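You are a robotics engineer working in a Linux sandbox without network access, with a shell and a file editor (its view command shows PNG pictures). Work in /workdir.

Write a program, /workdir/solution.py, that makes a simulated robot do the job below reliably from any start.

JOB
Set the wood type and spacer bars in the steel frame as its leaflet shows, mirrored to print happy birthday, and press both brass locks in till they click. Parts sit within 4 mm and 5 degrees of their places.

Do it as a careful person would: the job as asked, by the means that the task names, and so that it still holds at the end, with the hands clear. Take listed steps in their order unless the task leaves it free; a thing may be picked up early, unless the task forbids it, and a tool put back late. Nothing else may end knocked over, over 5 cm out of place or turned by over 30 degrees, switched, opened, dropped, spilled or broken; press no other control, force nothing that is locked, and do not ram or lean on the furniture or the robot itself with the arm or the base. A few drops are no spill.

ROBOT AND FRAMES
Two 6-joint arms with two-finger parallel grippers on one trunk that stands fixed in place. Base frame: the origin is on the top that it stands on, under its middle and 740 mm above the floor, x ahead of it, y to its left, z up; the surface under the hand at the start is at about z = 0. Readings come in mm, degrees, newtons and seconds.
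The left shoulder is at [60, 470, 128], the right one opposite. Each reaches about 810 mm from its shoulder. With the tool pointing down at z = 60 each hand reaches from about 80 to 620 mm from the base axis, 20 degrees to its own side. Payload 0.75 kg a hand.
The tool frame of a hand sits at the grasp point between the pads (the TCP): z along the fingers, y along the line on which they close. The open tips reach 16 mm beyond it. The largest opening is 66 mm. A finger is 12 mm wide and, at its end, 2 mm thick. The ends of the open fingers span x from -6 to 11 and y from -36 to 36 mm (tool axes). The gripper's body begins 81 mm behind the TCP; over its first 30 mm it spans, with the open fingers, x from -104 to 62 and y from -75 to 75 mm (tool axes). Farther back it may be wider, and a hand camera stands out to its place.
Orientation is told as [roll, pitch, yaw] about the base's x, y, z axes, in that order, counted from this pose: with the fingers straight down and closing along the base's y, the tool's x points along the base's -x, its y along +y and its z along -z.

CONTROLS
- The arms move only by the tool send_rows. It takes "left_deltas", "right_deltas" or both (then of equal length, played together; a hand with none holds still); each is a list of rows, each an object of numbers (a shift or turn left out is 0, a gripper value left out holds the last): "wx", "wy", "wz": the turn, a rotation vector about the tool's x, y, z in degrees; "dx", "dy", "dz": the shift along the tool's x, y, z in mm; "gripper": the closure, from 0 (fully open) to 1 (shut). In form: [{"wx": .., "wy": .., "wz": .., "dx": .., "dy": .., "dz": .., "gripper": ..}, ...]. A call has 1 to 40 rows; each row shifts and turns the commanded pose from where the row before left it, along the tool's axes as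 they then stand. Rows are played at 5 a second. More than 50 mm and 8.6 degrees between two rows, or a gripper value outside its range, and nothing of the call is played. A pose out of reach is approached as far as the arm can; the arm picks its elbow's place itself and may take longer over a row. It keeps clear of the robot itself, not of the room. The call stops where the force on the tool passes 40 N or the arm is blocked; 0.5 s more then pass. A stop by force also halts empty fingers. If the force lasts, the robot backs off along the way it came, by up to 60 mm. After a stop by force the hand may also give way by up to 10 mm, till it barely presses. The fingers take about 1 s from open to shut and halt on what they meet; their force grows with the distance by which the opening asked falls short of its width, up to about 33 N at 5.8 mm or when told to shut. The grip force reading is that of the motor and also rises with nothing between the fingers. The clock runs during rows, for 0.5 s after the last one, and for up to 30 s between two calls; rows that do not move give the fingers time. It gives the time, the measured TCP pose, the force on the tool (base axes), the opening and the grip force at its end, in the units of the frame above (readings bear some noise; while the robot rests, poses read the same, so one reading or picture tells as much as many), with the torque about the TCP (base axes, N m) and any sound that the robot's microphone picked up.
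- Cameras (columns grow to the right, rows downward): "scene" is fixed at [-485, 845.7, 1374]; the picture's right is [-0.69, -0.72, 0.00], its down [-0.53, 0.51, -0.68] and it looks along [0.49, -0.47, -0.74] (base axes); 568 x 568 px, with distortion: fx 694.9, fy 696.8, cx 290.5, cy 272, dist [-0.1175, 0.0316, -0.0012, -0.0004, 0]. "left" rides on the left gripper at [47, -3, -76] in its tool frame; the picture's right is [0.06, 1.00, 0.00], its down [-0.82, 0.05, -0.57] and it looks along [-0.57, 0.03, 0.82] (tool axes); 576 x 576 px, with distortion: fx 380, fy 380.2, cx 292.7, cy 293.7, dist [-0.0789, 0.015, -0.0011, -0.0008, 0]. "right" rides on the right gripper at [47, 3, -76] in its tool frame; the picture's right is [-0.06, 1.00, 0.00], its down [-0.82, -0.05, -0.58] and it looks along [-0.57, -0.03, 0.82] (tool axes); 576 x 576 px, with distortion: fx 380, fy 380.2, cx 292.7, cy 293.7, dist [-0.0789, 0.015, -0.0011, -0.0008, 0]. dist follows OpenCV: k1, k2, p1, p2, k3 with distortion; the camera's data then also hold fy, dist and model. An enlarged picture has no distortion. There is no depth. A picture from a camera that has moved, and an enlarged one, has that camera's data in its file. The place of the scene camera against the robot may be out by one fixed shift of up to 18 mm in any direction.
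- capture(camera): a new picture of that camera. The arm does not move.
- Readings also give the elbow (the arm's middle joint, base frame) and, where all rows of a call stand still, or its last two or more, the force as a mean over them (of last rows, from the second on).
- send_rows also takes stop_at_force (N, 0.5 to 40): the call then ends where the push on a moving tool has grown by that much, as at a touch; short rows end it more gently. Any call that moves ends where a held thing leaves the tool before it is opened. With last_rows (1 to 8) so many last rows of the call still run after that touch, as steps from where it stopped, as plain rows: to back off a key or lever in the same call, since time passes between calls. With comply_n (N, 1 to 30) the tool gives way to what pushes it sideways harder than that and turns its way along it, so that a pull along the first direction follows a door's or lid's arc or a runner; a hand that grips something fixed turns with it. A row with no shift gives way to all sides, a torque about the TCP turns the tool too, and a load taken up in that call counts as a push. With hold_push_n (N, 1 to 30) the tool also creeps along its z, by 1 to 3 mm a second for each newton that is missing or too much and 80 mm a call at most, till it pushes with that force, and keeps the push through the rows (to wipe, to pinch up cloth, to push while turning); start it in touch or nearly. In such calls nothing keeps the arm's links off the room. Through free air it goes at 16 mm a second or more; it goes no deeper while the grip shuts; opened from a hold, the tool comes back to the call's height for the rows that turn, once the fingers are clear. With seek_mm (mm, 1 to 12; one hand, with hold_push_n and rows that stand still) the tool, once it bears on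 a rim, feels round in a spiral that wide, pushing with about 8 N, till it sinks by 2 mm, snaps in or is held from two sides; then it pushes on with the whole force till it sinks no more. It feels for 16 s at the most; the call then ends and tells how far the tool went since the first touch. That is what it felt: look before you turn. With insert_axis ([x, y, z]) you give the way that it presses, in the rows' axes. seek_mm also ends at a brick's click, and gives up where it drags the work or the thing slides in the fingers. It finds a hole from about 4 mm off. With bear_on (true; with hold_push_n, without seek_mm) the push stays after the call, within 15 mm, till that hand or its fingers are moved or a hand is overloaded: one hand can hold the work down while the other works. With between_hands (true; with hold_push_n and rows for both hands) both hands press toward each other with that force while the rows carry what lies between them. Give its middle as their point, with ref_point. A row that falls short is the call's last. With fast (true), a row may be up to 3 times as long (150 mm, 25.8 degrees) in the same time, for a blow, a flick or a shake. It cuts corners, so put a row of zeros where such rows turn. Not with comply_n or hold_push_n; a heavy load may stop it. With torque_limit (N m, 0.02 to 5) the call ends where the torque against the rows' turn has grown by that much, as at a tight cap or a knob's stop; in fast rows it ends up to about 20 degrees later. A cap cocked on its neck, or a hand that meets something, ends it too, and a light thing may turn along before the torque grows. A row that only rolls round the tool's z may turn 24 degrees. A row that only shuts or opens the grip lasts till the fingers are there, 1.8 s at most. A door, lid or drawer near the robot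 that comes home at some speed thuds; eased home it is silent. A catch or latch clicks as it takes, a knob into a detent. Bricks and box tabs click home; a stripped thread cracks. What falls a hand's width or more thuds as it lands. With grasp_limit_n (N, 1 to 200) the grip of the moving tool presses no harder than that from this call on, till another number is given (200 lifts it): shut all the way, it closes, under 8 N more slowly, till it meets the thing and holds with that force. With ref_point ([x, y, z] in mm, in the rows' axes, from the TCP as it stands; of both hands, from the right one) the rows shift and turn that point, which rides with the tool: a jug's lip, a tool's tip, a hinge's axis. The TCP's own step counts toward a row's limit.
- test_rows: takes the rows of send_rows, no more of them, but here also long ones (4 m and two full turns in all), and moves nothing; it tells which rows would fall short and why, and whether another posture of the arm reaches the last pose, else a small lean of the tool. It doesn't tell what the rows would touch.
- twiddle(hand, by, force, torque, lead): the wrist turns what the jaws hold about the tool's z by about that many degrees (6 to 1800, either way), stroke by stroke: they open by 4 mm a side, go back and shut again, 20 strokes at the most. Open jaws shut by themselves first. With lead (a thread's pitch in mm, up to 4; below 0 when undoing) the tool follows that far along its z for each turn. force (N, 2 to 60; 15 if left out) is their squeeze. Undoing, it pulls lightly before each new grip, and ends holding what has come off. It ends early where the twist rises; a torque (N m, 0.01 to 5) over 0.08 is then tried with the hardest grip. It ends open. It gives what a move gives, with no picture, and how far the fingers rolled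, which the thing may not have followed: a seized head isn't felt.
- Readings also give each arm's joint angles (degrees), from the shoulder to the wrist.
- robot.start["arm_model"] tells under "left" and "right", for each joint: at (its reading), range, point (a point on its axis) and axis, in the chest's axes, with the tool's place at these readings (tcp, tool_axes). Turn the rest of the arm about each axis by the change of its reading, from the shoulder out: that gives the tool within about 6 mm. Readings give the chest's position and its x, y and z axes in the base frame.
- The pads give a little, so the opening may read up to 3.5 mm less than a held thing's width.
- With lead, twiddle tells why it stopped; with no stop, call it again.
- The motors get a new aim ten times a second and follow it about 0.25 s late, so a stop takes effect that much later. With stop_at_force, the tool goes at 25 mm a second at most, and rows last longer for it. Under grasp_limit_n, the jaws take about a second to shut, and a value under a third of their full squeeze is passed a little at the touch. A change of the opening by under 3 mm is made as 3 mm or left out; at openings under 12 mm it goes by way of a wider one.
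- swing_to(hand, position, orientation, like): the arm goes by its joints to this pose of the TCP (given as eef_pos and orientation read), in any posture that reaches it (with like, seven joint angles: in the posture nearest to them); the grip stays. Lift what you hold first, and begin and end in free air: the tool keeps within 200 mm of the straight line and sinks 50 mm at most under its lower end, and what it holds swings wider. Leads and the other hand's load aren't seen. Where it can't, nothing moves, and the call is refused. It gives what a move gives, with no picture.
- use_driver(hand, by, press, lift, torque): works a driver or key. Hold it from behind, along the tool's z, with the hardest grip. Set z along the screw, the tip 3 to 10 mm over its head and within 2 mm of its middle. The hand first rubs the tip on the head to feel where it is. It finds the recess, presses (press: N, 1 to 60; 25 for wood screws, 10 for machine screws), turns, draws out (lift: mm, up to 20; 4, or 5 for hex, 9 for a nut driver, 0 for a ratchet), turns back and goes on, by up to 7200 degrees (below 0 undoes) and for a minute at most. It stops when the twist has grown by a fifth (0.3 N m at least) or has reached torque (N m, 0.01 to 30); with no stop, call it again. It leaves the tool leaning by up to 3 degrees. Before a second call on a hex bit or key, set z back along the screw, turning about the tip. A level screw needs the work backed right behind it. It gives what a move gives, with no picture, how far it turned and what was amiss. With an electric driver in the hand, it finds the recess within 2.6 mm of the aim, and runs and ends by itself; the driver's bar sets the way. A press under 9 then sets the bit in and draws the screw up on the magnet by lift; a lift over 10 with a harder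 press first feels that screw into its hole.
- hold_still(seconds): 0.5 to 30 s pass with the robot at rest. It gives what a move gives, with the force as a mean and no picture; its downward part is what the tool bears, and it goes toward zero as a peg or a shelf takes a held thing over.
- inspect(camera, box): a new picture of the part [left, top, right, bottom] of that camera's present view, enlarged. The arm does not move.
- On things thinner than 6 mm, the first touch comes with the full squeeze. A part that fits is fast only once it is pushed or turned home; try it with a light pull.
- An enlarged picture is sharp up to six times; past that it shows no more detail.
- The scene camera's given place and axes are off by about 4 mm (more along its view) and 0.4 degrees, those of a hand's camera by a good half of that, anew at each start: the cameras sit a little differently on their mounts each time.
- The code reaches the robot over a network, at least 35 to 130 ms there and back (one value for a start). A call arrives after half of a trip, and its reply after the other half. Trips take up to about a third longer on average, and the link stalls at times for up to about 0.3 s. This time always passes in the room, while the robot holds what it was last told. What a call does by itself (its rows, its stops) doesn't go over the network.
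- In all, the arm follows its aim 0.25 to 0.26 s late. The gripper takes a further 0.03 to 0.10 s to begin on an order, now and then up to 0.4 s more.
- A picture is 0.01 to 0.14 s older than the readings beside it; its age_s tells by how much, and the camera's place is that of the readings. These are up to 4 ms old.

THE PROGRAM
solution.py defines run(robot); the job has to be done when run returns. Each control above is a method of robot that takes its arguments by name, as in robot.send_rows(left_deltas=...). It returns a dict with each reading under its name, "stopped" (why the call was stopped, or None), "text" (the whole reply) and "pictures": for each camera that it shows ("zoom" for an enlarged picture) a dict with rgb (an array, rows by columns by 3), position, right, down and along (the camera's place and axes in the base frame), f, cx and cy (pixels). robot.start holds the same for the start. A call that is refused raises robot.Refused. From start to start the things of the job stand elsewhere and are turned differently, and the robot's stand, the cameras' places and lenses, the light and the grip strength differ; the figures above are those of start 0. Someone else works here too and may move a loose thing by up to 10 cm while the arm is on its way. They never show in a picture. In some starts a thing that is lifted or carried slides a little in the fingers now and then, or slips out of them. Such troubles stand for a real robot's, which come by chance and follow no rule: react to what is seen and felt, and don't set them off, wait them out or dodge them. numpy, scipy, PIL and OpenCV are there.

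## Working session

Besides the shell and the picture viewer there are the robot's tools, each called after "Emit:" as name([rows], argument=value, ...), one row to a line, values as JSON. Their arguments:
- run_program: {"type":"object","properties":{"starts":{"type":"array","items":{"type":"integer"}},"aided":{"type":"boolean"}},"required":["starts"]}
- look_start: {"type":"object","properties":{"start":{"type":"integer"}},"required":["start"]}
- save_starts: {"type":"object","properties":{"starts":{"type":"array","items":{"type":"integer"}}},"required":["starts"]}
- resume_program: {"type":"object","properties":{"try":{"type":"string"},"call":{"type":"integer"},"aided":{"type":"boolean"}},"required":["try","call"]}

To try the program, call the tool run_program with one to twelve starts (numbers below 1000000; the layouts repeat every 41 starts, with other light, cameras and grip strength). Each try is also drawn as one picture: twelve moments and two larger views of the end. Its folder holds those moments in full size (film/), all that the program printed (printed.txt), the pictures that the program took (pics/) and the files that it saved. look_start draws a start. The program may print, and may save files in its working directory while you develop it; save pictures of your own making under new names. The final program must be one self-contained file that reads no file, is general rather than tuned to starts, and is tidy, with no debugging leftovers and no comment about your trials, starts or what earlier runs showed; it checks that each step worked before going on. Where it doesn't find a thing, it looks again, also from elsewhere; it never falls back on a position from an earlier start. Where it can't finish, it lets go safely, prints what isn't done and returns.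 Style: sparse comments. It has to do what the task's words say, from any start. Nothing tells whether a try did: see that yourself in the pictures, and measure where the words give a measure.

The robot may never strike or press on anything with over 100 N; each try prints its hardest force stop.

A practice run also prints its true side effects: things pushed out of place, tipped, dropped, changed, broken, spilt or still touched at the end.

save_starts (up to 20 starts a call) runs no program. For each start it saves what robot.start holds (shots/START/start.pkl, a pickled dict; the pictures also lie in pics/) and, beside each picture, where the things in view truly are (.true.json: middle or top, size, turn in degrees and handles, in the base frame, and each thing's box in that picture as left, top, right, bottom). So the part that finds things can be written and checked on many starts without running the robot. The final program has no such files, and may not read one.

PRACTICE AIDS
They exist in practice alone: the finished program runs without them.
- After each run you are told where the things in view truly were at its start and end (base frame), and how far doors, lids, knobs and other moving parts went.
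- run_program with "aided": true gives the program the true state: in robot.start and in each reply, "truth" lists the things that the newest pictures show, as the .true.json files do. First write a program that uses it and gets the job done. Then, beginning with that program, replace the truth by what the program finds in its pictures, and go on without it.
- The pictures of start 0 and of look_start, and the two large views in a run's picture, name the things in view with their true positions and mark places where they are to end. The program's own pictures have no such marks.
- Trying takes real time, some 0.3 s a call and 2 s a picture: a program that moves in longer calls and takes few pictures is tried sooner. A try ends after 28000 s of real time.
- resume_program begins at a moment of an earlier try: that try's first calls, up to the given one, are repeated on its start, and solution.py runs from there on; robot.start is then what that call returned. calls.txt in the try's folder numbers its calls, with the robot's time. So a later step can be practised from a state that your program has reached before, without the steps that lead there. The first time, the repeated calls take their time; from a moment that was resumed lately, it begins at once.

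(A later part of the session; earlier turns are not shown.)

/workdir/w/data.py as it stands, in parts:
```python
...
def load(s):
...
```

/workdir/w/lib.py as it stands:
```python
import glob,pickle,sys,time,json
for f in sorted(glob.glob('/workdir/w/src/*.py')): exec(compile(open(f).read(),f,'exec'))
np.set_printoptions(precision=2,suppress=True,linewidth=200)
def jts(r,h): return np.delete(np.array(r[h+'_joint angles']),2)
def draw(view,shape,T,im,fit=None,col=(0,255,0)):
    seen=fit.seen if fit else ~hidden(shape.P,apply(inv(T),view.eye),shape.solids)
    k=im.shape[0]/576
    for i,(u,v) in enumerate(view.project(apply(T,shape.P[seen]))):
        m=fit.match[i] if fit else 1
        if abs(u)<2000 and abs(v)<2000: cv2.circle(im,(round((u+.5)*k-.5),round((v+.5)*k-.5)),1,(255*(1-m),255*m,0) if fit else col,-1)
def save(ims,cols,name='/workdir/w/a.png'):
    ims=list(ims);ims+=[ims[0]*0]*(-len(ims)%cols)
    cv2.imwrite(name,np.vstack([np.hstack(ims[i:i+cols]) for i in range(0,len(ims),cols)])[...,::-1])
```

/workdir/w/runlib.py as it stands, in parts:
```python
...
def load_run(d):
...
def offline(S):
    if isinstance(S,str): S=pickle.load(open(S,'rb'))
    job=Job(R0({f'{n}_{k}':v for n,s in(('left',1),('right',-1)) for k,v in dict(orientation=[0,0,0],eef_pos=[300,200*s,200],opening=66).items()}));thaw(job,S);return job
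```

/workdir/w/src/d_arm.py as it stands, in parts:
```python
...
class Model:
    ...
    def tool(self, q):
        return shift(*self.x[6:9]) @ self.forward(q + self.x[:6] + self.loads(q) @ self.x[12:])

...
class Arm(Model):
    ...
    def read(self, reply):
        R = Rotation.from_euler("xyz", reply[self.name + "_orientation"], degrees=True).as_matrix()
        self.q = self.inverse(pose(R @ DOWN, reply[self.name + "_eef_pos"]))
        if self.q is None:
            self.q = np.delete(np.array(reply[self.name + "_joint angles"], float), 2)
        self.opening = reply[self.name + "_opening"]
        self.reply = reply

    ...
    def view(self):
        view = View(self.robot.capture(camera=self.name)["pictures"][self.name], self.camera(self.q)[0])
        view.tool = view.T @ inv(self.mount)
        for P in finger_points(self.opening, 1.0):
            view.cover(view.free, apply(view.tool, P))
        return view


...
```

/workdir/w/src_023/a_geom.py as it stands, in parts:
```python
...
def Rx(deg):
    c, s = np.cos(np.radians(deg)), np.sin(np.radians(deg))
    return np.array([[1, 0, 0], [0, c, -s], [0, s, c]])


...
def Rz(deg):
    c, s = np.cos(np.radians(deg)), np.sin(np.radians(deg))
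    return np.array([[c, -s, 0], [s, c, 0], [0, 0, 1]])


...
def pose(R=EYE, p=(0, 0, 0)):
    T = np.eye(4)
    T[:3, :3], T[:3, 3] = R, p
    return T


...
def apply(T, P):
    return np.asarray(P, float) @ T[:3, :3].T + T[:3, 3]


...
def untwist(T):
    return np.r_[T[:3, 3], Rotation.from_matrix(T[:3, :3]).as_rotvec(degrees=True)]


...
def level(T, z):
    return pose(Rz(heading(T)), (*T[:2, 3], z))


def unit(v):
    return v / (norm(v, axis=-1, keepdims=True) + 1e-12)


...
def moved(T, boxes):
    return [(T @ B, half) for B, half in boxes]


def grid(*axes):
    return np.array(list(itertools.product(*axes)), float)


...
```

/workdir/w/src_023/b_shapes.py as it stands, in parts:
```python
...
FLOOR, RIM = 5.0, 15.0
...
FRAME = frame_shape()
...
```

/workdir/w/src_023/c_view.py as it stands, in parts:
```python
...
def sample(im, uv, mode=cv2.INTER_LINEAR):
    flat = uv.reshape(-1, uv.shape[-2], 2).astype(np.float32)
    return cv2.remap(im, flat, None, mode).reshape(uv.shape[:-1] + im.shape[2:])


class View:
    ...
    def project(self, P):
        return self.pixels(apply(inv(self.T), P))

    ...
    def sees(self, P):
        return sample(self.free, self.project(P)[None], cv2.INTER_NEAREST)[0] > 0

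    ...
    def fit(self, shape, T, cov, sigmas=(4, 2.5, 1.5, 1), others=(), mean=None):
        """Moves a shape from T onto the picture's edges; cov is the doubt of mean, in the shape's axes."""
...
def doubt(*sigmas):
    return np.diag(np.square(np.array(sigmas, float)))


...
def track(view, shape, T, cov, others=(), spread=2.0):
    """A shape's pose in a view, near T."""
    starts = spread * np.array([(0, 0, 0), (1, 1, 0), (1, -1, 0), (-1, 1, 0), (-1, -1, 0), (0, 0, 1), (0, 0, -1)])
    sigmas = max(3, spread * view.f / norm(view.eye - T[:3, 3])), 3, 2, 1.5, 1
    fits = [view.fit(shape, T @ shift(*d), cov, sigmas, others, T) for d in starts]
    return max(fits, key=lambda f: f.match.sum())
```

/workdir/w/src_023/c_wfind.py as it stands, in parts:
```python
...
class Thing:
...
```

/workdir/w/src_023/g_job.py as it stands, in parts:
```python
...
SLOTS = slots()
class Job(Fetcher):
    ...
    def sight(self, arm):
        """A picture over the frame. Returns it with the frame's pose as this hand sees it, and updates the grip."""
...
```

View /workdir/w/a.png

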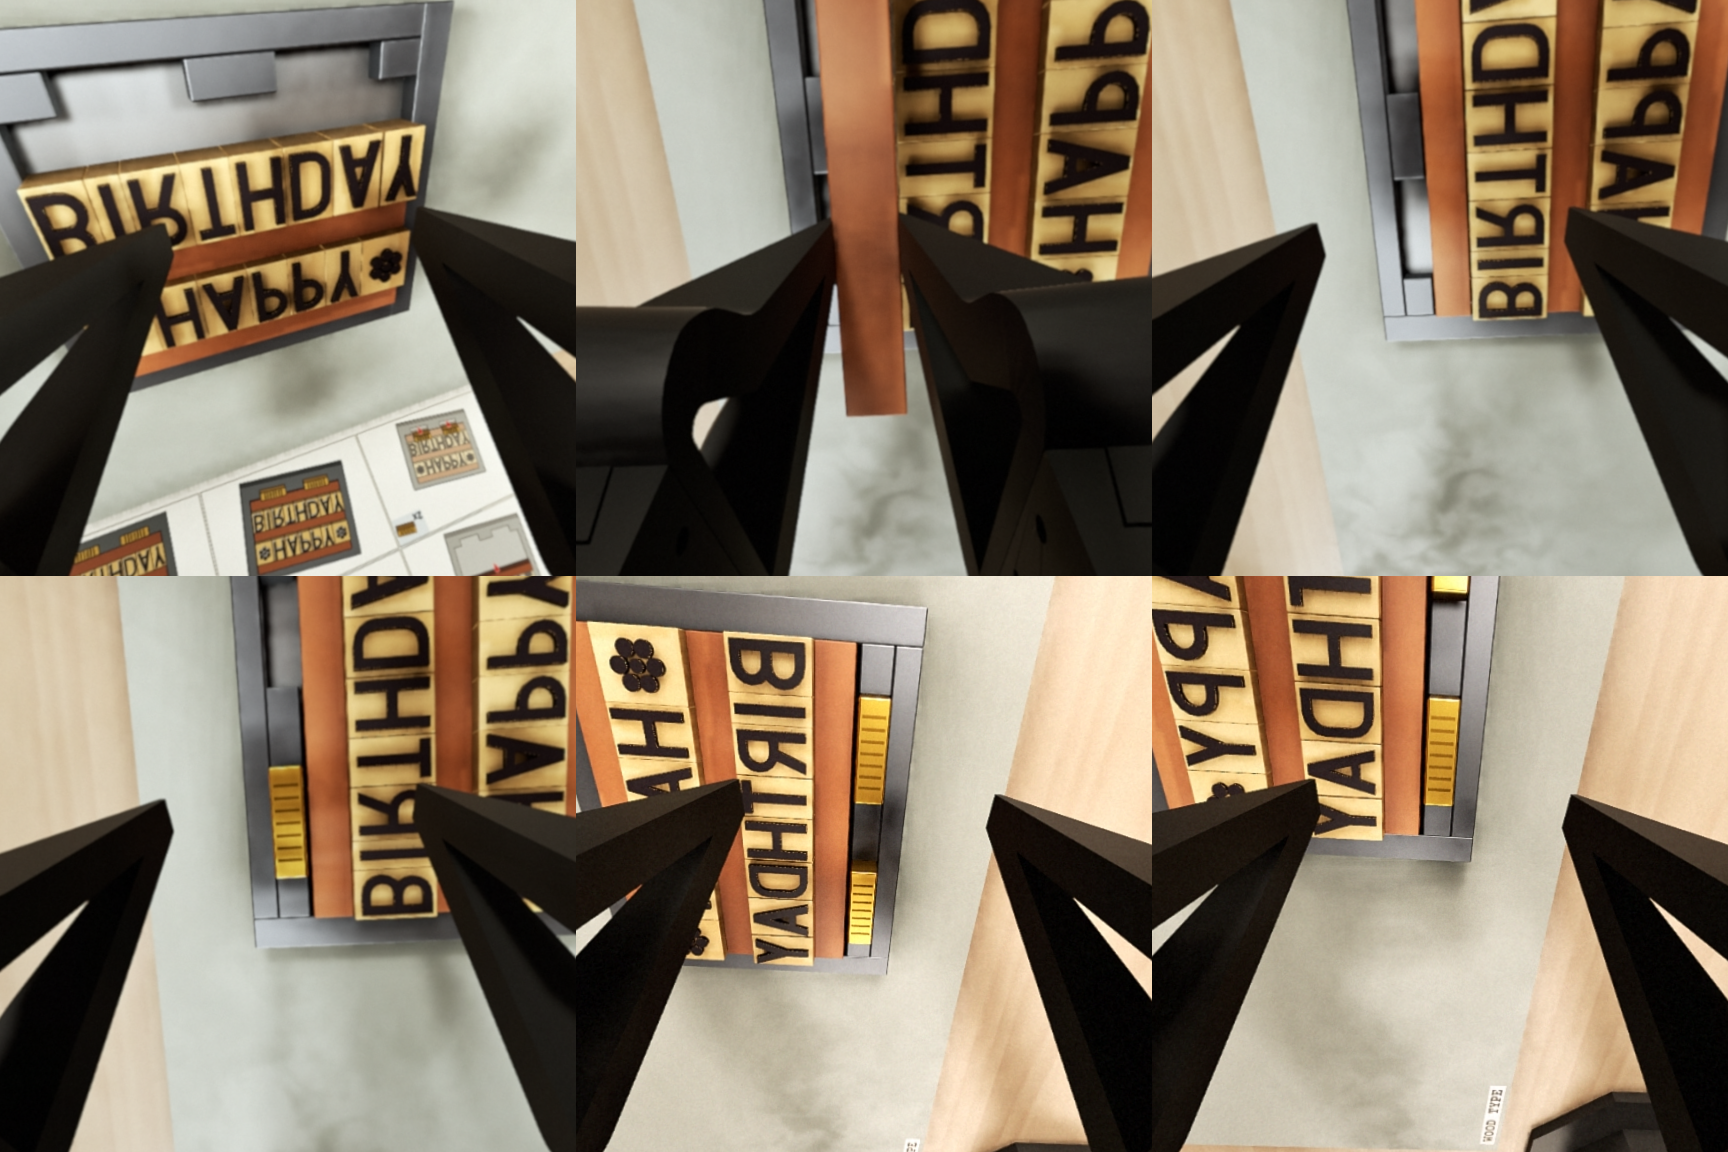

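```bash
cd /workdir; for s in 1 11 30 38 3; do echo "--- $s"; awk '/== step 17/{f=1} /== step 18/{f=0} f' runs/023_start$s/log.txt | grep -v "push 3.5\|push 6.5" | tail -19 | cut -c1-150; done; cd w; cat > t_x.py <<'E'
exec(open('runlib.py').read())
ims=[]
for s,ks in ((1,(452,460)),(25,(339,)),(3,(464,)),(16,(433,))):
    V,_=load_run(f'../runs/023_start{s}')
    for k in ks:
        k=min(V,key=lambda n:abs(n-k));ims.append(V[k].rgb);print(s,k)
save(ims,3)
E
python3 t_x.py
```

```text
--- 1
  [443] sight F [329.7  -0.7   8.7  -0.    0.2   0.4] None
      [-2.8  1.3 -0.   0.1 -0.  -1.9] Y 0.66 n120 free 0.70 [-0.2 -0.4  1.2  2.1 -0.4  0.4]
      [-0.7  0.6  0.1  0.  -0.1 -0.4] A 0.66 n120 free 0.69 [-0.1 -0.2  0.8  1.  -1.  -0. ]
      [-0.9  0.4  0.1 -0.  -0.1 -1. ] D 0.69 n123 free 0.71 [-0.3 -0.5  1.3 -0.2 -0.4 -0.2]
      [-0.6  0.7  0.1 -0.  -0.1 -0.9] H 0.71 n126 free 0.71 [-0.2 -0.6  0.9 -1.6 -0.5 -0.7]
      [-0.5  0.6  0.  -0.1 -0.1 -0.9] T 0.68 n86 free 0.72 [-0.2 -0.4  0.7 -1.4 -0.4 -0.5]
      [-1.2  7.4 -0.  -0.  -0.   1.4] R 0.39 n98 free 0.43 [-0.  -0.2  0.6 -1.  -0.4 -1.1]
      [-8.   7.7  0.   0.  -0.   7.4] I 0.29 n77 free 0.30 [ 0.  -0.3  0.2  1.3 -1.  -0.7]
      [ 0.1  0.1  0.  -0.  -0.1 -0.2] B 0.71 n110 free 0.77 [-0.5  0.6  2.4 -0.2 -0.7  0.2]
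  [446] inspect bar@[517, 274, 18] 535/214 -> bar@[518, 274, 17] 463/185
  [450] pick left True open 15.9/17.0 tilt 24 q [  34.   16.   99.  -23.   51. -122.] 
  [452] sight F [329.4  -0.5   9.1   0.   -0.    0.1] G [-0.4 -1.6 -0. ] pad [ 0.2 28.6  5.4] q0.78
      [-3.4  2.6 30.1  7.8 -0.1 -0.2] (-4, 3, 30, 8)
      [-4.4  3.8 23.8  7.9  0.1 -0.2] (-4, 4, 24, 8)
      [-0.6  4.5 24.3  7.8  0.2 -0.3] (1.5, 4, 24, 8)
      [-0.3  2.  18.6  7.5 -0.1 -0.4] (1, 4, 14, 8)
      [-0.1 -3.6 17.8  7.5 -0.  -0.3] (1, -2.5, 14, 8)
  [460] sight F [329.6  -0.7   8.5  -0.    0.1   0.1] None
      [-1.1 -2.8  0.   0.  -0.   0.2] bar 0.40 n72 free 0.47 [-0.   1.7  1.5  1.9 -0.5 -0.9]
--- 11
  [405] sight F [288.3  -1.1   8.6   0.1   0.4  -0.1] None
      [-2.1  0.1 -0.   0.1 -0.1 -0.8] Y 0.72 n121 free 0.82 [-0.   0.2  0.4  3.1 -1.   0.4]
      [-0.9 -0.1  0.1  0.  -0.2  0.2] A 0.65 n120 free 0.72 [-0.3 -0.2  1.   3.8 -0.6  0.7]
      [-1.2 -0.6  0.1  0.1 -0.2 -0.3] D 0.66 n124 free 0.68 [-0.1 -0.   0.5  1.5 -0.7  0.2]
      [-1.1 -0.8  0.   0.  -0.2 -0.3] H 0.68 n126 free 0.69 [ 0.1  0.1  0.   0.4 -0.5  0.1]
      [-1.  -0.6  0.1  0.  -0.2 -0.1] T 0.75 n101 free 0.77 [-0.1  0.1  0.4  0.3 -0.6  0.3]
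      [-0.6 -0.2  0.1 -0.  -0.2 -0.7] R 0.72 n99 free 0.82 [-0.   0.   0.4 -0.1 -0.7  0.1]
      [-2.8  0.3 -0.1 -0.1 -0.   1.8] I 0.62 n62 free 0.68 [-0.1 -0.1  0.7 -1.5 -0.5 -0.3]
      [-2.8  0.3 -0.1 -0.1 -0.1  1.4] B 0.67 n98 free 0.74 [-0.1  0.1  0.9 -0.6 -0.7 -1.6]
  [408] inspect bar@[572, 304, 10] 263/105 -> bar@[570, 303, 8] 340/136
  [411] pick left True open 16.0/17.0 tilt 23 q [  20.   17.   97.   -4.   46. -166.] 
  [413] sight F [287.6  -1.8   9.1  -0.   -0.   -0.2] G [-0.2  1.   0. ] pad [ 0.8 31.8  2.9] q0.63
      [-4.   1.4 30.9  8.  -0.   0.1] (-4, 3, 30, 8)
      [-2.4  4.4 23.9  8.2 -0.   0.2] (-4, 4, 24, 8)
      [-0.2  4.1 23.2  8.2 -0.1 -0.1] (1.5, 4, 24, 8)
      [-0.4  3.5 12.7  8.  -0.1 -0.2] (1, 4, 14, 8)
      [-0.7  0.5 11.5  8.8  0.2 -0.1] (1, -2.5, 14, 8)
  [421] sight F [287.6  -1.8   9.    0.   -0.2  -0.2] None
      [-1.  -0.1 -0.  -0.  -0.   0. ] bar 0.65 n70 free 0.88 [ 0.1  2.5 -5.7 -0.4 -0.1  0. ]
--- 30
  [493] sight F [324.7  -1.1   9.1  -0.   -0.1  -0.4] None
      [-0.7  1.2 -0.   0.1 -0.  -0.4] Y 0.69 n97 free 0.72 [-0.2 -0.4  0.9  2.2 -0.3  0. ]
      [-2.7 -0.5 -0.   0.  -0.  -2.6] A 0.54 n122 free 0.71 [ 0.1 -0.8  0.7  2.5 -0.3  2.6]
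      [-0.3 -0.7  0.   0.  -0.1 -0.3] D 0.62 n124 free 0.64 [-0.   0.   0.2  0.5 -0.4  0.1]
      [-0.1 -0.5  0.  -0.  -0.1  0.3] H 0.71 n123 free 0.68 [ 0.1 -0.2 -0.1 -0.8 -0.3 -0.2]
      [-0.1 -0.5  0.  -0.1 -0.1  0.2] T 0.73 n100 free 0.75 [-0.  -0.2  0.1 -1.1 -0.4 -0.3]
      [ 0.4 -0.1  0.   0.  -0.1 -0.7] R 0.66 n87 free 0.71 [ 0.2  0.  -0.6  0.4 -0.3  0.3]
      [-2.3  1.  -0.  -0.  -0.1  2.3] I 0.54 n64 free 0.67 [ 0.7 -0.6 -2.6 -1.1 -0.4 -0.4]
      [ 0.5 -0.   0.1  0.  -0.1 -0.3] B 0.69 n81 free 0.70 [-0.3  0.3  1.1  0.1 -0.5  0.2]
  [496] inspect bar@[396, 239, 16] 377/151 -> bar@[396, 239, 18] 436/174
  [499] pick left True open 15.7/17.0 tilt 24 q [ 46.  30.  78. -17.  91. -44.] 
  [501] sight F [324.9  -1.6   9.3  -0.   -0.   -0.3] G [-0.1 -2.1  0.1] pad [ 0.5 28.   4.7] q0.76
      [-4.2  2.1 29.1  7.9  0.1 -0.1] (-4, 3, 30, 8)
      [-3.7  3.8 22.8  8.  -0.1  0. ] (-4, 4, 24, 8)
      [-1.4  2.5 23.3  7.9  0.  -0.1] (1.5, 4, 24, 8)
      [-1.4  4.  13.2  8.1  0.2 -0.3] (1, 4, 14, 8)
      [-1.1 -0.4 13.3  8.5  0.3 -0.1] (1, -2.5, 14, 8)
  [509] sight F [324.7  -1.2   9.2   0.1  -0.    0.1] None
      [-2.   0.4 -0.  -0.  -0.  -0.3] bar 0.63 n69 free 0.84 [ 0.1  2.4 -5.8  0.5 -0.1  0.1]
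--- 38
  [407] sight F [326.2 -48.7   9.2  -0.1   0.2  -0.4] None
      [ 1.3  0.7  0.1 -0.1 -0.1  1.4] Y 0.71 n72 free 0.76 [-0.9 -0.9  3.5 -0.5 -0.7 -0.7]
      [-0.   0.7 -0.   0.1 -0.1  0.6] A 0.65 n94 free 0.76 [-0.3 -0.3  1.3  0.7 -0.6 -0. ]
      [-0.2  0.4  0.1 -0.1 -0.2  0.3] D 0.82 n123 free 0.85 [-0.  -0.1  0.2 -0.8 -0.7 -0.2]
      [-0.2  0.   0.1 -0.  -0.2  0. ] H 0.73 n115 free 0.77 [-0.2  0.3  0.7  0.1 -0.5  0. ]
      [-0.8  0.   0.  -0.  -0.1  1.7] T 0.65 n102 free 0.69 [ 0.3 -0.2 -0.6 -1.2 -0.9 -0.2]
      [-0.1  0.8  0.1  0.1 -0.2 -0.1] R 0.75 n110 free 0.80 [ 0.1 -0.2 -0.2  1.6 -0.8  0.7]
      [-0.4  0.3 -0.  -0.1 -0.1  0.1] I 0.71 n83 free 0.79 [ 0.2 -0.1  0.2 -1.4 -0.3 -0.6]
      [ 0.3  0.  -0.  -0.  -0.1 -0.4] B 0.80 n129 free 0.80 [ 0.1 -0.2 -0.2 -1.  -0.3 -0. ]
  [410] inspect bar@[422, -253, 15] 491/196 -> bar@[421, -254, 13] 276/111
  [413] pick right True open 15.9/17.0 tilt 25 q [ 47.  25.  86. -25.  82. -60.] 
  [415] sight F [326.8 -49.5   8.8  -0.   -0.   -0.4] G [0.2 2.5 0.2] pad [  0.5 -32.1   0.5] q0.74
      [-3.1 -2.3 29.6 -8.   0.1  0.1] (-4, -3, 30, -8)
      [-4.3 -5.8 23.  -8.2  0.1 -0. ] (-4, -4, 24, -8)
      [-0.9 -3.8 23.1 -8.1  0.   0.4] (1.5, -4, 24, -8)
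      [-1.5 -2.6 13.8 -8.   0.   0.1] (1, -4, 14, -8)
      [-0.7  1.8 14.2 -8.2  0.2  0.2] (1, 2.5, 14, -8)
  [423] sight F [326.3 -49.5   9.2   0.1  -0.1  -0.5] None
      [-1.7  0.6 -0.  -0.  -0.  -0.2] bar 0.71 n74 free 0.83 [ 0.2 -1.7 -4.4 -0.2 -0.7  0. ]
--- 3
  [449] sight F [318.6  44.2   8.6  -0.    0.   -0.7] None
      [ 2.3  1.3  0.1 -0.1 -0.1  2.1] Y 0.60 n65 free 0.78 [-0.8 -1.   3.5 -0.3 -0.8 -0.9]
      [ 0.2  0.7 -0.   0.  -0.1  0.7] A 0.72 n89 free 0.78 [ 0.1  0.1  0.1  1.1 -0.5 -0.1]
      [-0.1  0.5  0.1 -0.1 -0.2  0.3] D 0.83 n123 free 0.86 [-0.  -0.1  0.4 -0.8 -0.5 -0.1]
      [-0.2  0.3  0.1 -0.  -0.2 -0. ] H 0.75 n143 free 0.77 [-0.3  0.1  1.1 -0.4 -0.6 -0. ]
      [-0.  -0.1  0.1  0.  -0.1 -0.3] T 0.73 n97 free 0.73 [ 0.1  0.  -0.5  0.5 -0.6  0.2]
      [-0.2  5.7  0.1  0.  -0.2  0.1] R 0.54 n89 free 0.57 [-0.1  0.4  0.5  0.9 -0.9  0.1]
      [-0.7  7.1  0.   0.  -0.1  0.5] I 0.49 n79 free 0.50 [-0.2  0.6  0.9  0.3 -0.6  0.2]
      [-0.   0.2  0.  -0.  -0.1 -0.1] B 0.76 n141 free 0.76 [ 0.   0.   0.1 -0.1 -0.4  0.1]
  [451] inspect bar@[396, 281, 17] 415/166 -> bar@[396, 282, 18] 392/157
  [454] pick left True open 15.9/17.0 tilt 25 q [ 42.  24.  87. -19.  88. -46.] 
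  [456] sight F [319.5  43.7   8.9  -0.   -0.   -0.7] G [-0.3 -0.9  0. ] pad [ 0.5 30.1  6. ] q0.73
      [-3.   1.1 31.6  7.5 -0.1  0.2] (-4, 3, 30, 8)
      [-2.9  0.9 26.7  7.6  0.   0.1] (-4, 4, 24, 8)
      [-0.1  1.6 25.9  7.7  0.2 -0.2] (1.5, 4, 24, 8)
      [ 0.6  1.3 17.5  7.5 -0.1 -0.2] (1, 4, 14, 8)
      [ 1.6 -2.7 17.9  7.5 -0.  -0.1] (1, -2.5, 14, 8)
  [464] sight F [319.   43.7   8.6  -0.   -0.1  -0.9] None
      [-0.7 -2.8  0.  -0.  -0.  -0.3] bar 0.32 n93 free 0.60 [  1.5  -0.1   3.7  -0.1 -10.8   0. ]
1 452
1 460
25 339
3 464
16 433
```

View /workdir/w/a.png

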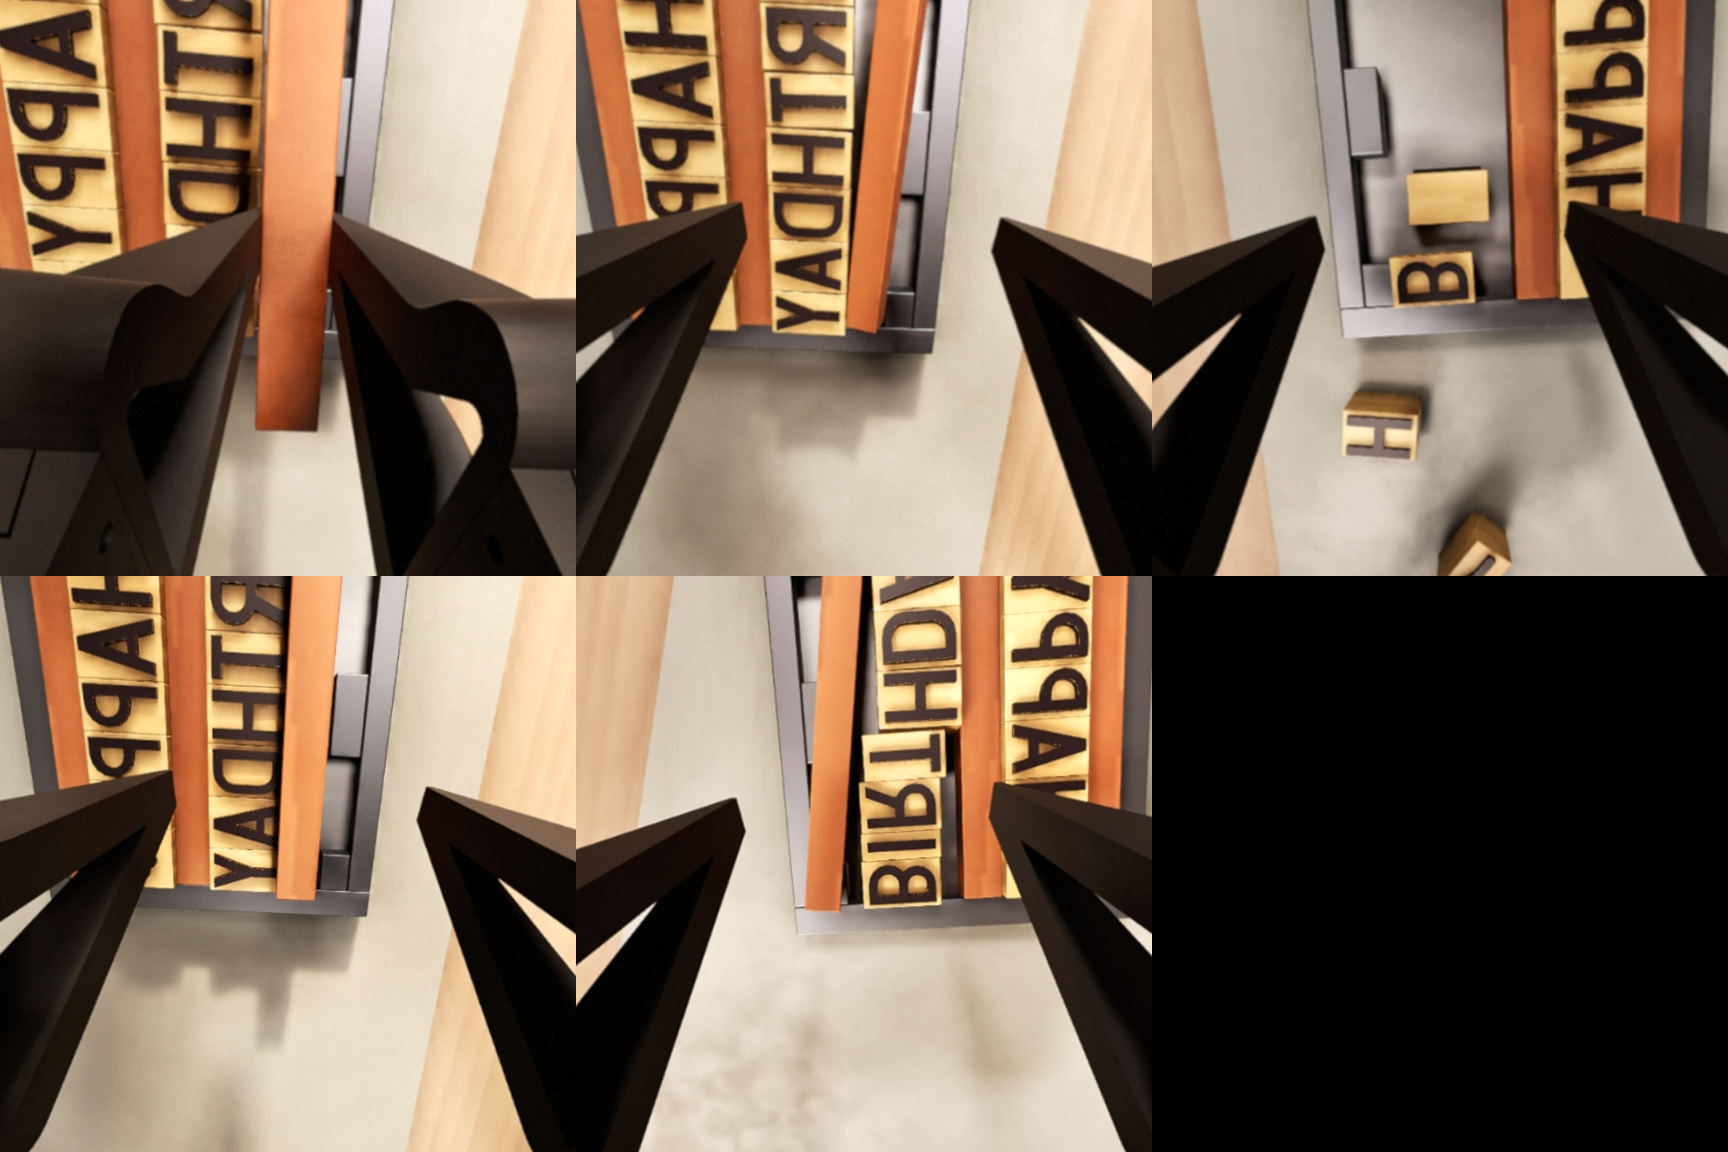

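```bash
cd /workdir/w; grep -h -B1 "left the tool" ../runs/02[23]_start*/log.txt | cut -c1-140 | head -40; cat > t_meas.py <<'E'
exec(open('runlib.py').read())
from multiprocessing import Pool
def letter_match(view, part, T):
    uv = view.project(part.face @ T[:, :3, :3].transpose(0, 2, 1) + T[:, None, :3, 3])
    seen = sample(view.free, uv, cv2.INTER_NEAREST)
    a, b = (unit(seen * (m - ((m * seen).sum(1) / (seen.sum(1) + 1e-6))[:, None])) for m in (sample(view.log, uv) @ (-2, 0, 1), part.pattern))
    return (a * b).sum(1), seen.mean(1)
NUDGES=np.array([pose(Rz(a),(x,y,0)) for x,y,a in grid(np.arange(-9,9.1,1.5),np.arange(-7.5,7.6,1.5),range(-20,21,5))])
def one(s):
    V,_=load_run(f'../runs/023_start{s}');out=[];last=0
    for n,v in V.items():
        k=len(v.state['placed'])
        job=offline(v.state);arm=job.active
        if k==0 or arm.held or norm(v.tool[:2,3]-job.frame[:2,3])>110: continue
        arm.view=lambda:v
        try: _,F=job.sight(arm)
        except Mishap: continue
        for i,t in enumerate(job.placed):
            if i<k-2 and (n*7+i)%6 and not (t.part.kind=='bar' and i==17): continue
            part=t.part
            others=[Thing(o.part,F@o.T).box for o in job.placed if o is not t]+moved(F,FRAME.solids)
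            T=F@level(t.T,FLOOR+part.half[2]);t0=time.time()
            P=part.rim[0];vis=v.sees(apply(T,P[P[:,2]>part.half[2]-.1])).mean()
            if vis<.4: continue
            m=0
            if part.kind=='block':
                ps=T@NUDGES;mm,sn=letter_match(v,part,ps);j=(mm*np.minimum(sn+.3,1)).argmax();T=ps[j];m=mm[j]
            cov=doubt(2,2,.2,.3,.3,3)
            seated=track(v,part,T,cov,others,1.0 if part.kind=='block' else 2.0)
            a=np.degrees(5/part.half[1])
            alts=[track(v,part,seated.T@pose(Rx(r),(0,0,z)),doubt(4,4,1,1,2,3),others) for r,z in((a,5),(-a,5),(0,10))]
            free=v.fit(part,seated.T,doubt(3,3,4,5,5,3),(5,3,2,1.5,1),others)
            d=untwist(inv(F@SLOTS[i].T)@seated.T)
            out.append(dict(s=s,n=n,i=i,name=part.name,kind=part.kind,new=k>last and i==k-1,vis=vis,m=m,q=seated.quality,cnt=len(seated.match),alt=[f.quality-seated.quality for f in alts],d=d,free=untwist(inv(seated.T)@free.T),fq=free.quality,t=time.time()-t0))
        last=k
    return out
if __name__=='__main__':
    R=sum(Pool(2).map(one,[1,2,3,5,11,13,16,22,25,30,37,38]),[])
    pickle.dump(R,open('meas.pkl','wb'));print(len(R),np.mean([r['t'] for r in R]))
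E
time python3 t_meas.py
```

```text
  [256] inspect R@[255, -165, 19] 266/0 -> R@[256, -164, 19] 224/90
  STOP 259 stopped in row 8 (right hand): the held thing left the tool; the commanded pose is now the measured one
--
  [568] inspect lock_@[280, -190, 16] 328/0 -> lock_@[283, -193, 13] 330/55
  STOP 573 stopped in row 6 (right hand): the held thing left the tool; the commanded pose is now the measured one
--
  [780] inspect lock_@[280, -190, 16] 327/0 -> lock_@[283, -192, 13] 326/55
  STOP 784 stopped in row 9 (right hand): the held thing left the tool; the commanded pose is now the measured one
--
  [509] pick right True open 21.0/22.0 tilt 15 q [  35.   27.   81.   -7.   60. -128.] rest [ 278.6 -166.7   15.5]
  STOP 510 stopped in row 7 (right hand): the held thing left the tool; the commanded pose is now the measured one
--
  [316] pick left True open 18.0/19.0 tilt 15 q [ 64. -25. 144.  18.  61.  78.] rest [272.7 211.   19. ]
  STOP 318 stopped in row 5 (left hand): the held thing left the tool; the commanded pose is now the measured one
--
  [78] pick left True open 26.7/28.0 tilt 15 q [ 28.  27.  79.   6.  60. 149.] rest [299.4 164.8  19. ]
  STOP 79 stopped in row 22 (left hand): the held thing left the tool; the commanded pose is now the measured one
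775 0.2821092313335788
real	2m31.946s
user	4m31.439s
sys	0m9.509s
```

```bash
cd /workdir/w; cat > t_x.py <<'E'
import pickle,numpy as np
np.set_printoptions(precision=2,suppress=True,linewidth=200)
R=pickle.load(open('meas.pkl','rb'))
def show(r): print(r['s'],r['n'],r['i'],r['name'],'new' if r['new'] else '   ','v%.2f m%.2f q%.2f n%d'%(r['vis'],r['m'],r['q'],r['cnt']),np.array(r['alt']),r['d'][[0,1,5]].round(1),'free %.2f'%r['fq'],r['free'][2:5].round(1))
B=[r for r in R if r['kind']=='block' and r['vis']>.8]
print(len(B),'m',np.percentile([r['m'] for r in B],[2,5,10,50]),'q',np.percentile([r['q'] for r in B],[2,5,10,50]),'alt',np.percentile([max(r['alt']) for r in B],[50,90,98]))
for key in (lambda r:r['m'],lambda r:r['q'],lambda r:-max(r['alt'])):
    for r in sorted(B,key=key)[:9]: show(r)
    print()
for kind in('bar','lock'):
    B=[r for r in R if r['kind']==kind]
    print(kind,len(B),'q',np.percentile([r['q'] for r in B],[2,5,10,50]),'alt',np.percentile([max(r['alt']) for r in B],[50,90,98]))
    for r in sorted(B,key=lambda r:r['q']-max(r['alt']))[:(24 if kind=='bar' else 8)]: show(r)
E
python3 t_x.py
```

```text
473 m [0.78 0.82 0.84 0.91] q [0.56 0.6  0.62 0.72] alt [-0.2  -0.09 -0.01]
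25 339 10 I new v1.00 m0.49 q0.26 n82 [0.06 0.02 0.08] [-9.6  4.6 -1.6] free 0.29 [ 2.  -2.3  0.1]
13 659 1 flower     v1.00 m0.71 q0.70 n137 [-0.29 -0.32 -0.33] [-9.8 -0.2 -0.8] free 0.75 [ 1.6 -1.5 -0.8]
38 431 7 flower     v1.00 m0.74 q0.80 n99 [-0.35 -0.35 -0.31] [-0.5  1.2  0.6] free 0.81 [ 0.2  1.  -0.5]
16 433 11 R     v1.00 m0.75 q0.76 n116 [-0.29 -0.29 -0.24] [-10.5   0.2  -0.2] free 0.76 [-0.3  1.1 -0.2]
38 407 1 flower     v0.97 m0.75 q0.72 n110 [-0.33 -0.23 -0.35] [-0.2  0.5 -0. ] free 0.77 [ 2.1 -1.7 -0.1]
38 489 9 B     v1.00 m0.76 q0.78 n110 [-0.3  -0.3  -0.41] [-0.4 -0.2 -0.4] free 0.82 [-0.8 -1.5  0.1]
3 449 1 flower     v0.97 m0.76 q0.70 n97 [-0.32 -0.24 -0.3 ] [ 0.  -0.1 -0.4] free 0.75 [ 0.2 -1.7 -0.9]
38 425 7 flower     v1.00 m0.76 q0.77 n99 [-0.35 -0.34 -0.31] [-0.5  1.1  0.3] free 0.79 [ 0.3  0.9 -0.6]
1 421 11 R     v1.00 m0.78 q0.70 n87 [-0.2  -0.17 -0.23] [-11.1  -0.5  -1.6] free 0.71 [-0.6 -1.6  0.1]

25 339 10 I new v1.00 m0.49 q0.26 n82 [0.06 0.02 0.08] [-9.6  4.6 -1.6] free 0.29 [ 2.  -2.3  0.1]
30 231 3 A     v1.00 m0.91 q0.52 n120 [-0.14 -0.   -0.09] [-5.4  0.5 -1.9] free 0.64 [ 2.5 -1.4 -1.7]
30 233 1 flower     v1.00 m0.82 q0.53 n149 [-0.16 -0.15 -0.14] [-7.4  0.6 -0.1] free 0.63 [ 1.5 -2.  -1.6]
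25 339 3 A     v1.00 m0.90 q0.53 n116 [-0.23 -0.22 -0.08] [-0.2  0.8  0.8] free 0.65 [-1.8 -1.1 -3.6]
30 517 5 P     v1.00 m0.90 q0.54 n103 [-0.27 -0.12 -0.27] [-0.6  0.8  0.5] free 0.68 [-1.1 -0.6 -0.3]
13 635 6 Y     v1.00 m0.82 q0.54 n84 [-0.16 -0.21 -0.03] [-8.5  0.2 -0.2] free 0.57 [ 2.5  0.1 -2.1]
3 464 16 Y     v1.00 m0.89 q0.54 n92 [-0.06 -0.13 -0.03] [-0.3  0.6  0.3] free 0.56 [ 0.7  2.1 -0.3]
16 230 4 P     v1.00 m0.87 q0.55 n103 [-0.23 -0.08 -0.18] [-0.   0.5 -0.5] free 0.65 [-1.  -2.4  1. ]
30 511 5 P     v1.00 m0.91 q0.56 n84 [-0.3  -0.16 -0.24] [-0.6  0.6  0.5] free 0.60 [-1.5 -0.6 -0.3]

1 421 16 Y new v1.00 m0.87 q0.59 n94 [-0.17 -0.22  0.1 ] [-11.9   1.4  -1.2] free 0.78 [ 4.4 -1.3 -5.4]
25 339 10 I new v1.00 m0.49 q0.26 n82 [0.06 0.02 0.08] [-9.6  4.6 -1.6] free 0.29 [ 2.  -2.3  0.1]
2 426 16 Y new v1.00 m0.88 q0.61 n97 [-0.18 -0.22  0.07] [-11.5   1.6  -0.7] free 0.82 [ 4.1  2.1 -4.1]
3 315 10 I new v1.00 m0.91 q0.71 n82 [-0.24 -0.31  0.05] [-17.4   7.8   3.8] free 0.85 [ 3.5 -1.7 -2.4]
37 280 10 I new v1.00 m0.86 q0.70 n111 [-0.26 -0.25  0.03] [-7.1  4.9 -0.5] free 0.75 [ 4.7 -0.4  0.6]
13 3291 14 D     v1.00 m0.91 q0.63 n146 [-0.16 -0.14  0.02] [-6.7  0.   1.4] free 0.70 [-0.6 -1.4 -3.6]
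1 423 16 Y     v1.00 m0.84 q0.64 n125 [-0.26 -0.25  0.01] [-12.6   0.4  -1.7] free 0.76 [ 3.3  1.8 -0.3]
3 389 12 T     v1.00 m0.93 q0.61 n85 [-0.13  0.01 -0.17] [-10.4  -0.4   0.6] free 0.72 [ 1.7  0.7 -3. ]
30 231 3 A     v1.00 m0.91 q0.52 n120 [-0.14 -0.   -0.09] [-5.4  0.5 -1.9] free 0.64 [ 2.5 -1.4 -1.7]

bar 176 q [0.41 0.56 0.62 0.78] alt [0.03 0.17 0.27]
3 464 17 bar new v0.77 m0.00 q0.32 n93 [ 0.34 -0.    0.31] [-0.7 -2.6 -0.3] free 0.60 [  3.7  -0.1 -10.8]
2 572 17 bar     v0.64 m0.00 q0.55 n84 [0.34 0.32 0.32] [-0.7 -0.3  1.4] free 0.86 [-3.6 -2.4 -2.3]
16 433 17 bar new v0.77 m0.00 q0.26 n39 [ 0.   -0.04  0.01] [ 1.8 -0.2 -1.8] free 0.23 [ 0.   0.1 -0.8]
3 493 17 bar     v0.77 m0.00 q0.30 n103 [-0.    0.03  0.04] [-0.4 -2.8 -1.6] free 0.31 [-0.   2.2  0.6]
11 505 17 bar     v0.64 m0.00 q0.58 n80 [0.24 0.31 0.31] [-0.3 -0.6 -0.3] free 0.88 [-0.2  0.  -2.8]
30 238 8 bar     v0.86 m0.00 q0.50 n122 [0.18 0.14 0.19] [-0.6 -0.6 -0.1] free 0.74 [ 0.2  0.1 -3.7]
1 460 17 bar new v0.77 m0.00 q0.40 n72 [0.05 0.08 0.08] [-1.1 -3.   0.2] free 0.47 [ 1.5  1.9 -0.5]
30 233 8 bar     v0.82 m0.00 q0.55 n115 [0.23 0.14 0.13] [-16.8  -0.5  -0.1] free 0.84 [-0.2 -0.4 -3.4]
1 520 17 bar     v1.00 m0.00 q0.42 n133 [-0.02  0.1   0.  ] [-0.5 -1.4 -0.4] free 0.47 [-0.2 -0.4 -2.6]
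1 958 17 bar     v1.00 m0.00 q0.44 n132 [0.11 0.09 0.09] [-2.  -2.6  0.3] free 0.56 [ 0.4 -1.  -2. ]
30 695 17 bar     v0.64 m0.00 q0.59 n87 [0.22 0.18 0.24] [-0.9  0.2 -0.5] free 0.85 [ 7.5  1.  -1.8]
2 568 17 bar     v0.64 m0.00 q0.62 n87 [0.26 0.25 0.26] [-0.6 -0.3  1.5] free 0.64 [ 1.1  4.2 -1.5]
38 491 17 bar     v0.64 m0.00 q0.61 n85 [0.24 0.24 0.19] [-0.   0.4 -0.7] free 0.88 [ 3.  -1.9 -1.6]
37 304 8 bar     v0.82 m0.00 q0.65 n110 [0.03 0.06 0.27] [-0.3 -0.9 -0.1] free 0.80 [-5.7 -0.1 -1.2]
16 370 8 bar     v0.64 m0.00 q0.65 n66 [0.1  0.03 0.26] [-0.2 -0.6 -0.2] free 0.74 [-3.7  2.9 -2.2]
30 691 17 bar     v0.64 m0.00 q0.62 n84 [0.15 0.14 0.23] [-0.6  0.2 -0.4] free 0.82 [ 6.8  0.6 -1.8]
16 224 8 bar     v0.77 m0.00 q0.61 n111 [0.2  0.08 0.06] [-19.6  -0.5   0. ] free 0.86 [-1.5 -0.3 -2.5]
2 247 8 bar     v0.52 m0.00 q0.64 n71 [0.18 0.04 0.2 ] [ 0.6 -1.8 -0.2] free 0.85 [-0.9  0.9 -1.3]
30 509 17 bar new v0.77 m0.00 q0.63 n69 [ 0.18 -0.03  0.15] [-2.   0.7 -0.3] free 0.84 [-5.8  0.5 -0.1]
37 280 8 bar     v1.00 m0.00 q0.68 n126 [-0.01  0.21  0.2 ] [-0.3 -0.7  0.2] free 0.66 [ 0.9 -1.  -0.7]
1 964 17 bar     v0.64 m0.00 q0.60 n61 [0.11 0.05 0.03] [ 1.8 -3.   0.6] free 0.74 [ 0.1 -0.2 -2.6]
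37 265 8 bar     v0.55 m0.00 q0.66 n75 [0.04 0.04 0.17] [-0.1 -1.8 -0.1] free 0.82 [-5.   1.2 -1.2]
25 250 8 bar     v0.55 m0.00 q0.70 n77 [0.03 0.01 0.2 ] [-0.  -1.  -0.3] free 0.77 [ 0.6  0.3 -2.2]
30 472 8 bar     v0.98 m0.00 q0.69 n135 [-0.02  0.01  0.18] [-0.1 -0.4  0. ] free 0.71 [ 0.   0.2 -0.5]
lock 40 q [0.67 0.68 0.71 0.76] alt [0.03 0.09 0.12]
30 688 18 lock     v1.00 m0.00 q0.67 n106 [0.04 0.07 0.09] [-0.2  0.   0.4] free 0.76 [-0.6  1.  -3. ]
2 556 19 lock new v1.00 m0.00 q0.72 n97 [0.02 0.04 0.12] [ 0.7  0.2 -0. ] free 0.76 [1.8 0.6 0.3]
38 498 19 lock     v1.00 m0.00 q0.64 n92 [0.04 0.03 0.02] [ 0.5 -1.2 -0.2] free 0.82 [-3.4 -2.6  1.2]
38 489 18 lock     v1.00 m0.00 q0.68 n100 [0.06 0.05 0.06] [ 0.3  1.6 -0.3] free 0.77 [ 3.2 -1.5 -0.3]
1 960 18 lock     v1.00 m0.00 q0.71 n102 [0.08 0.04 0.05] [ 0.2  1.2 -0.6] free 0.67 [-0.8 -2.3 -0.5]
38 498 18 lock     v1.00 m0.00 q0.75 n99 [0.06 0.07 0.11] [-0.9  0.5  0.3] free 0.84 [ 4.7  0.7 -0.5]
3 493 18 lock new v1.00 m0.00 q0.71 n97 [0.05 0.07 0.03] [ 0.2 -0.4  0.6] free 0.83 [ 1.7  2.8 -2.3]
38 504 18 lock     v1.00 m0.00 q0.75 n99 [0.06 0.08 0.1 ] [0.4 0.4 0.3] free 0.79 [ 3.3  2.  -0.8]
```

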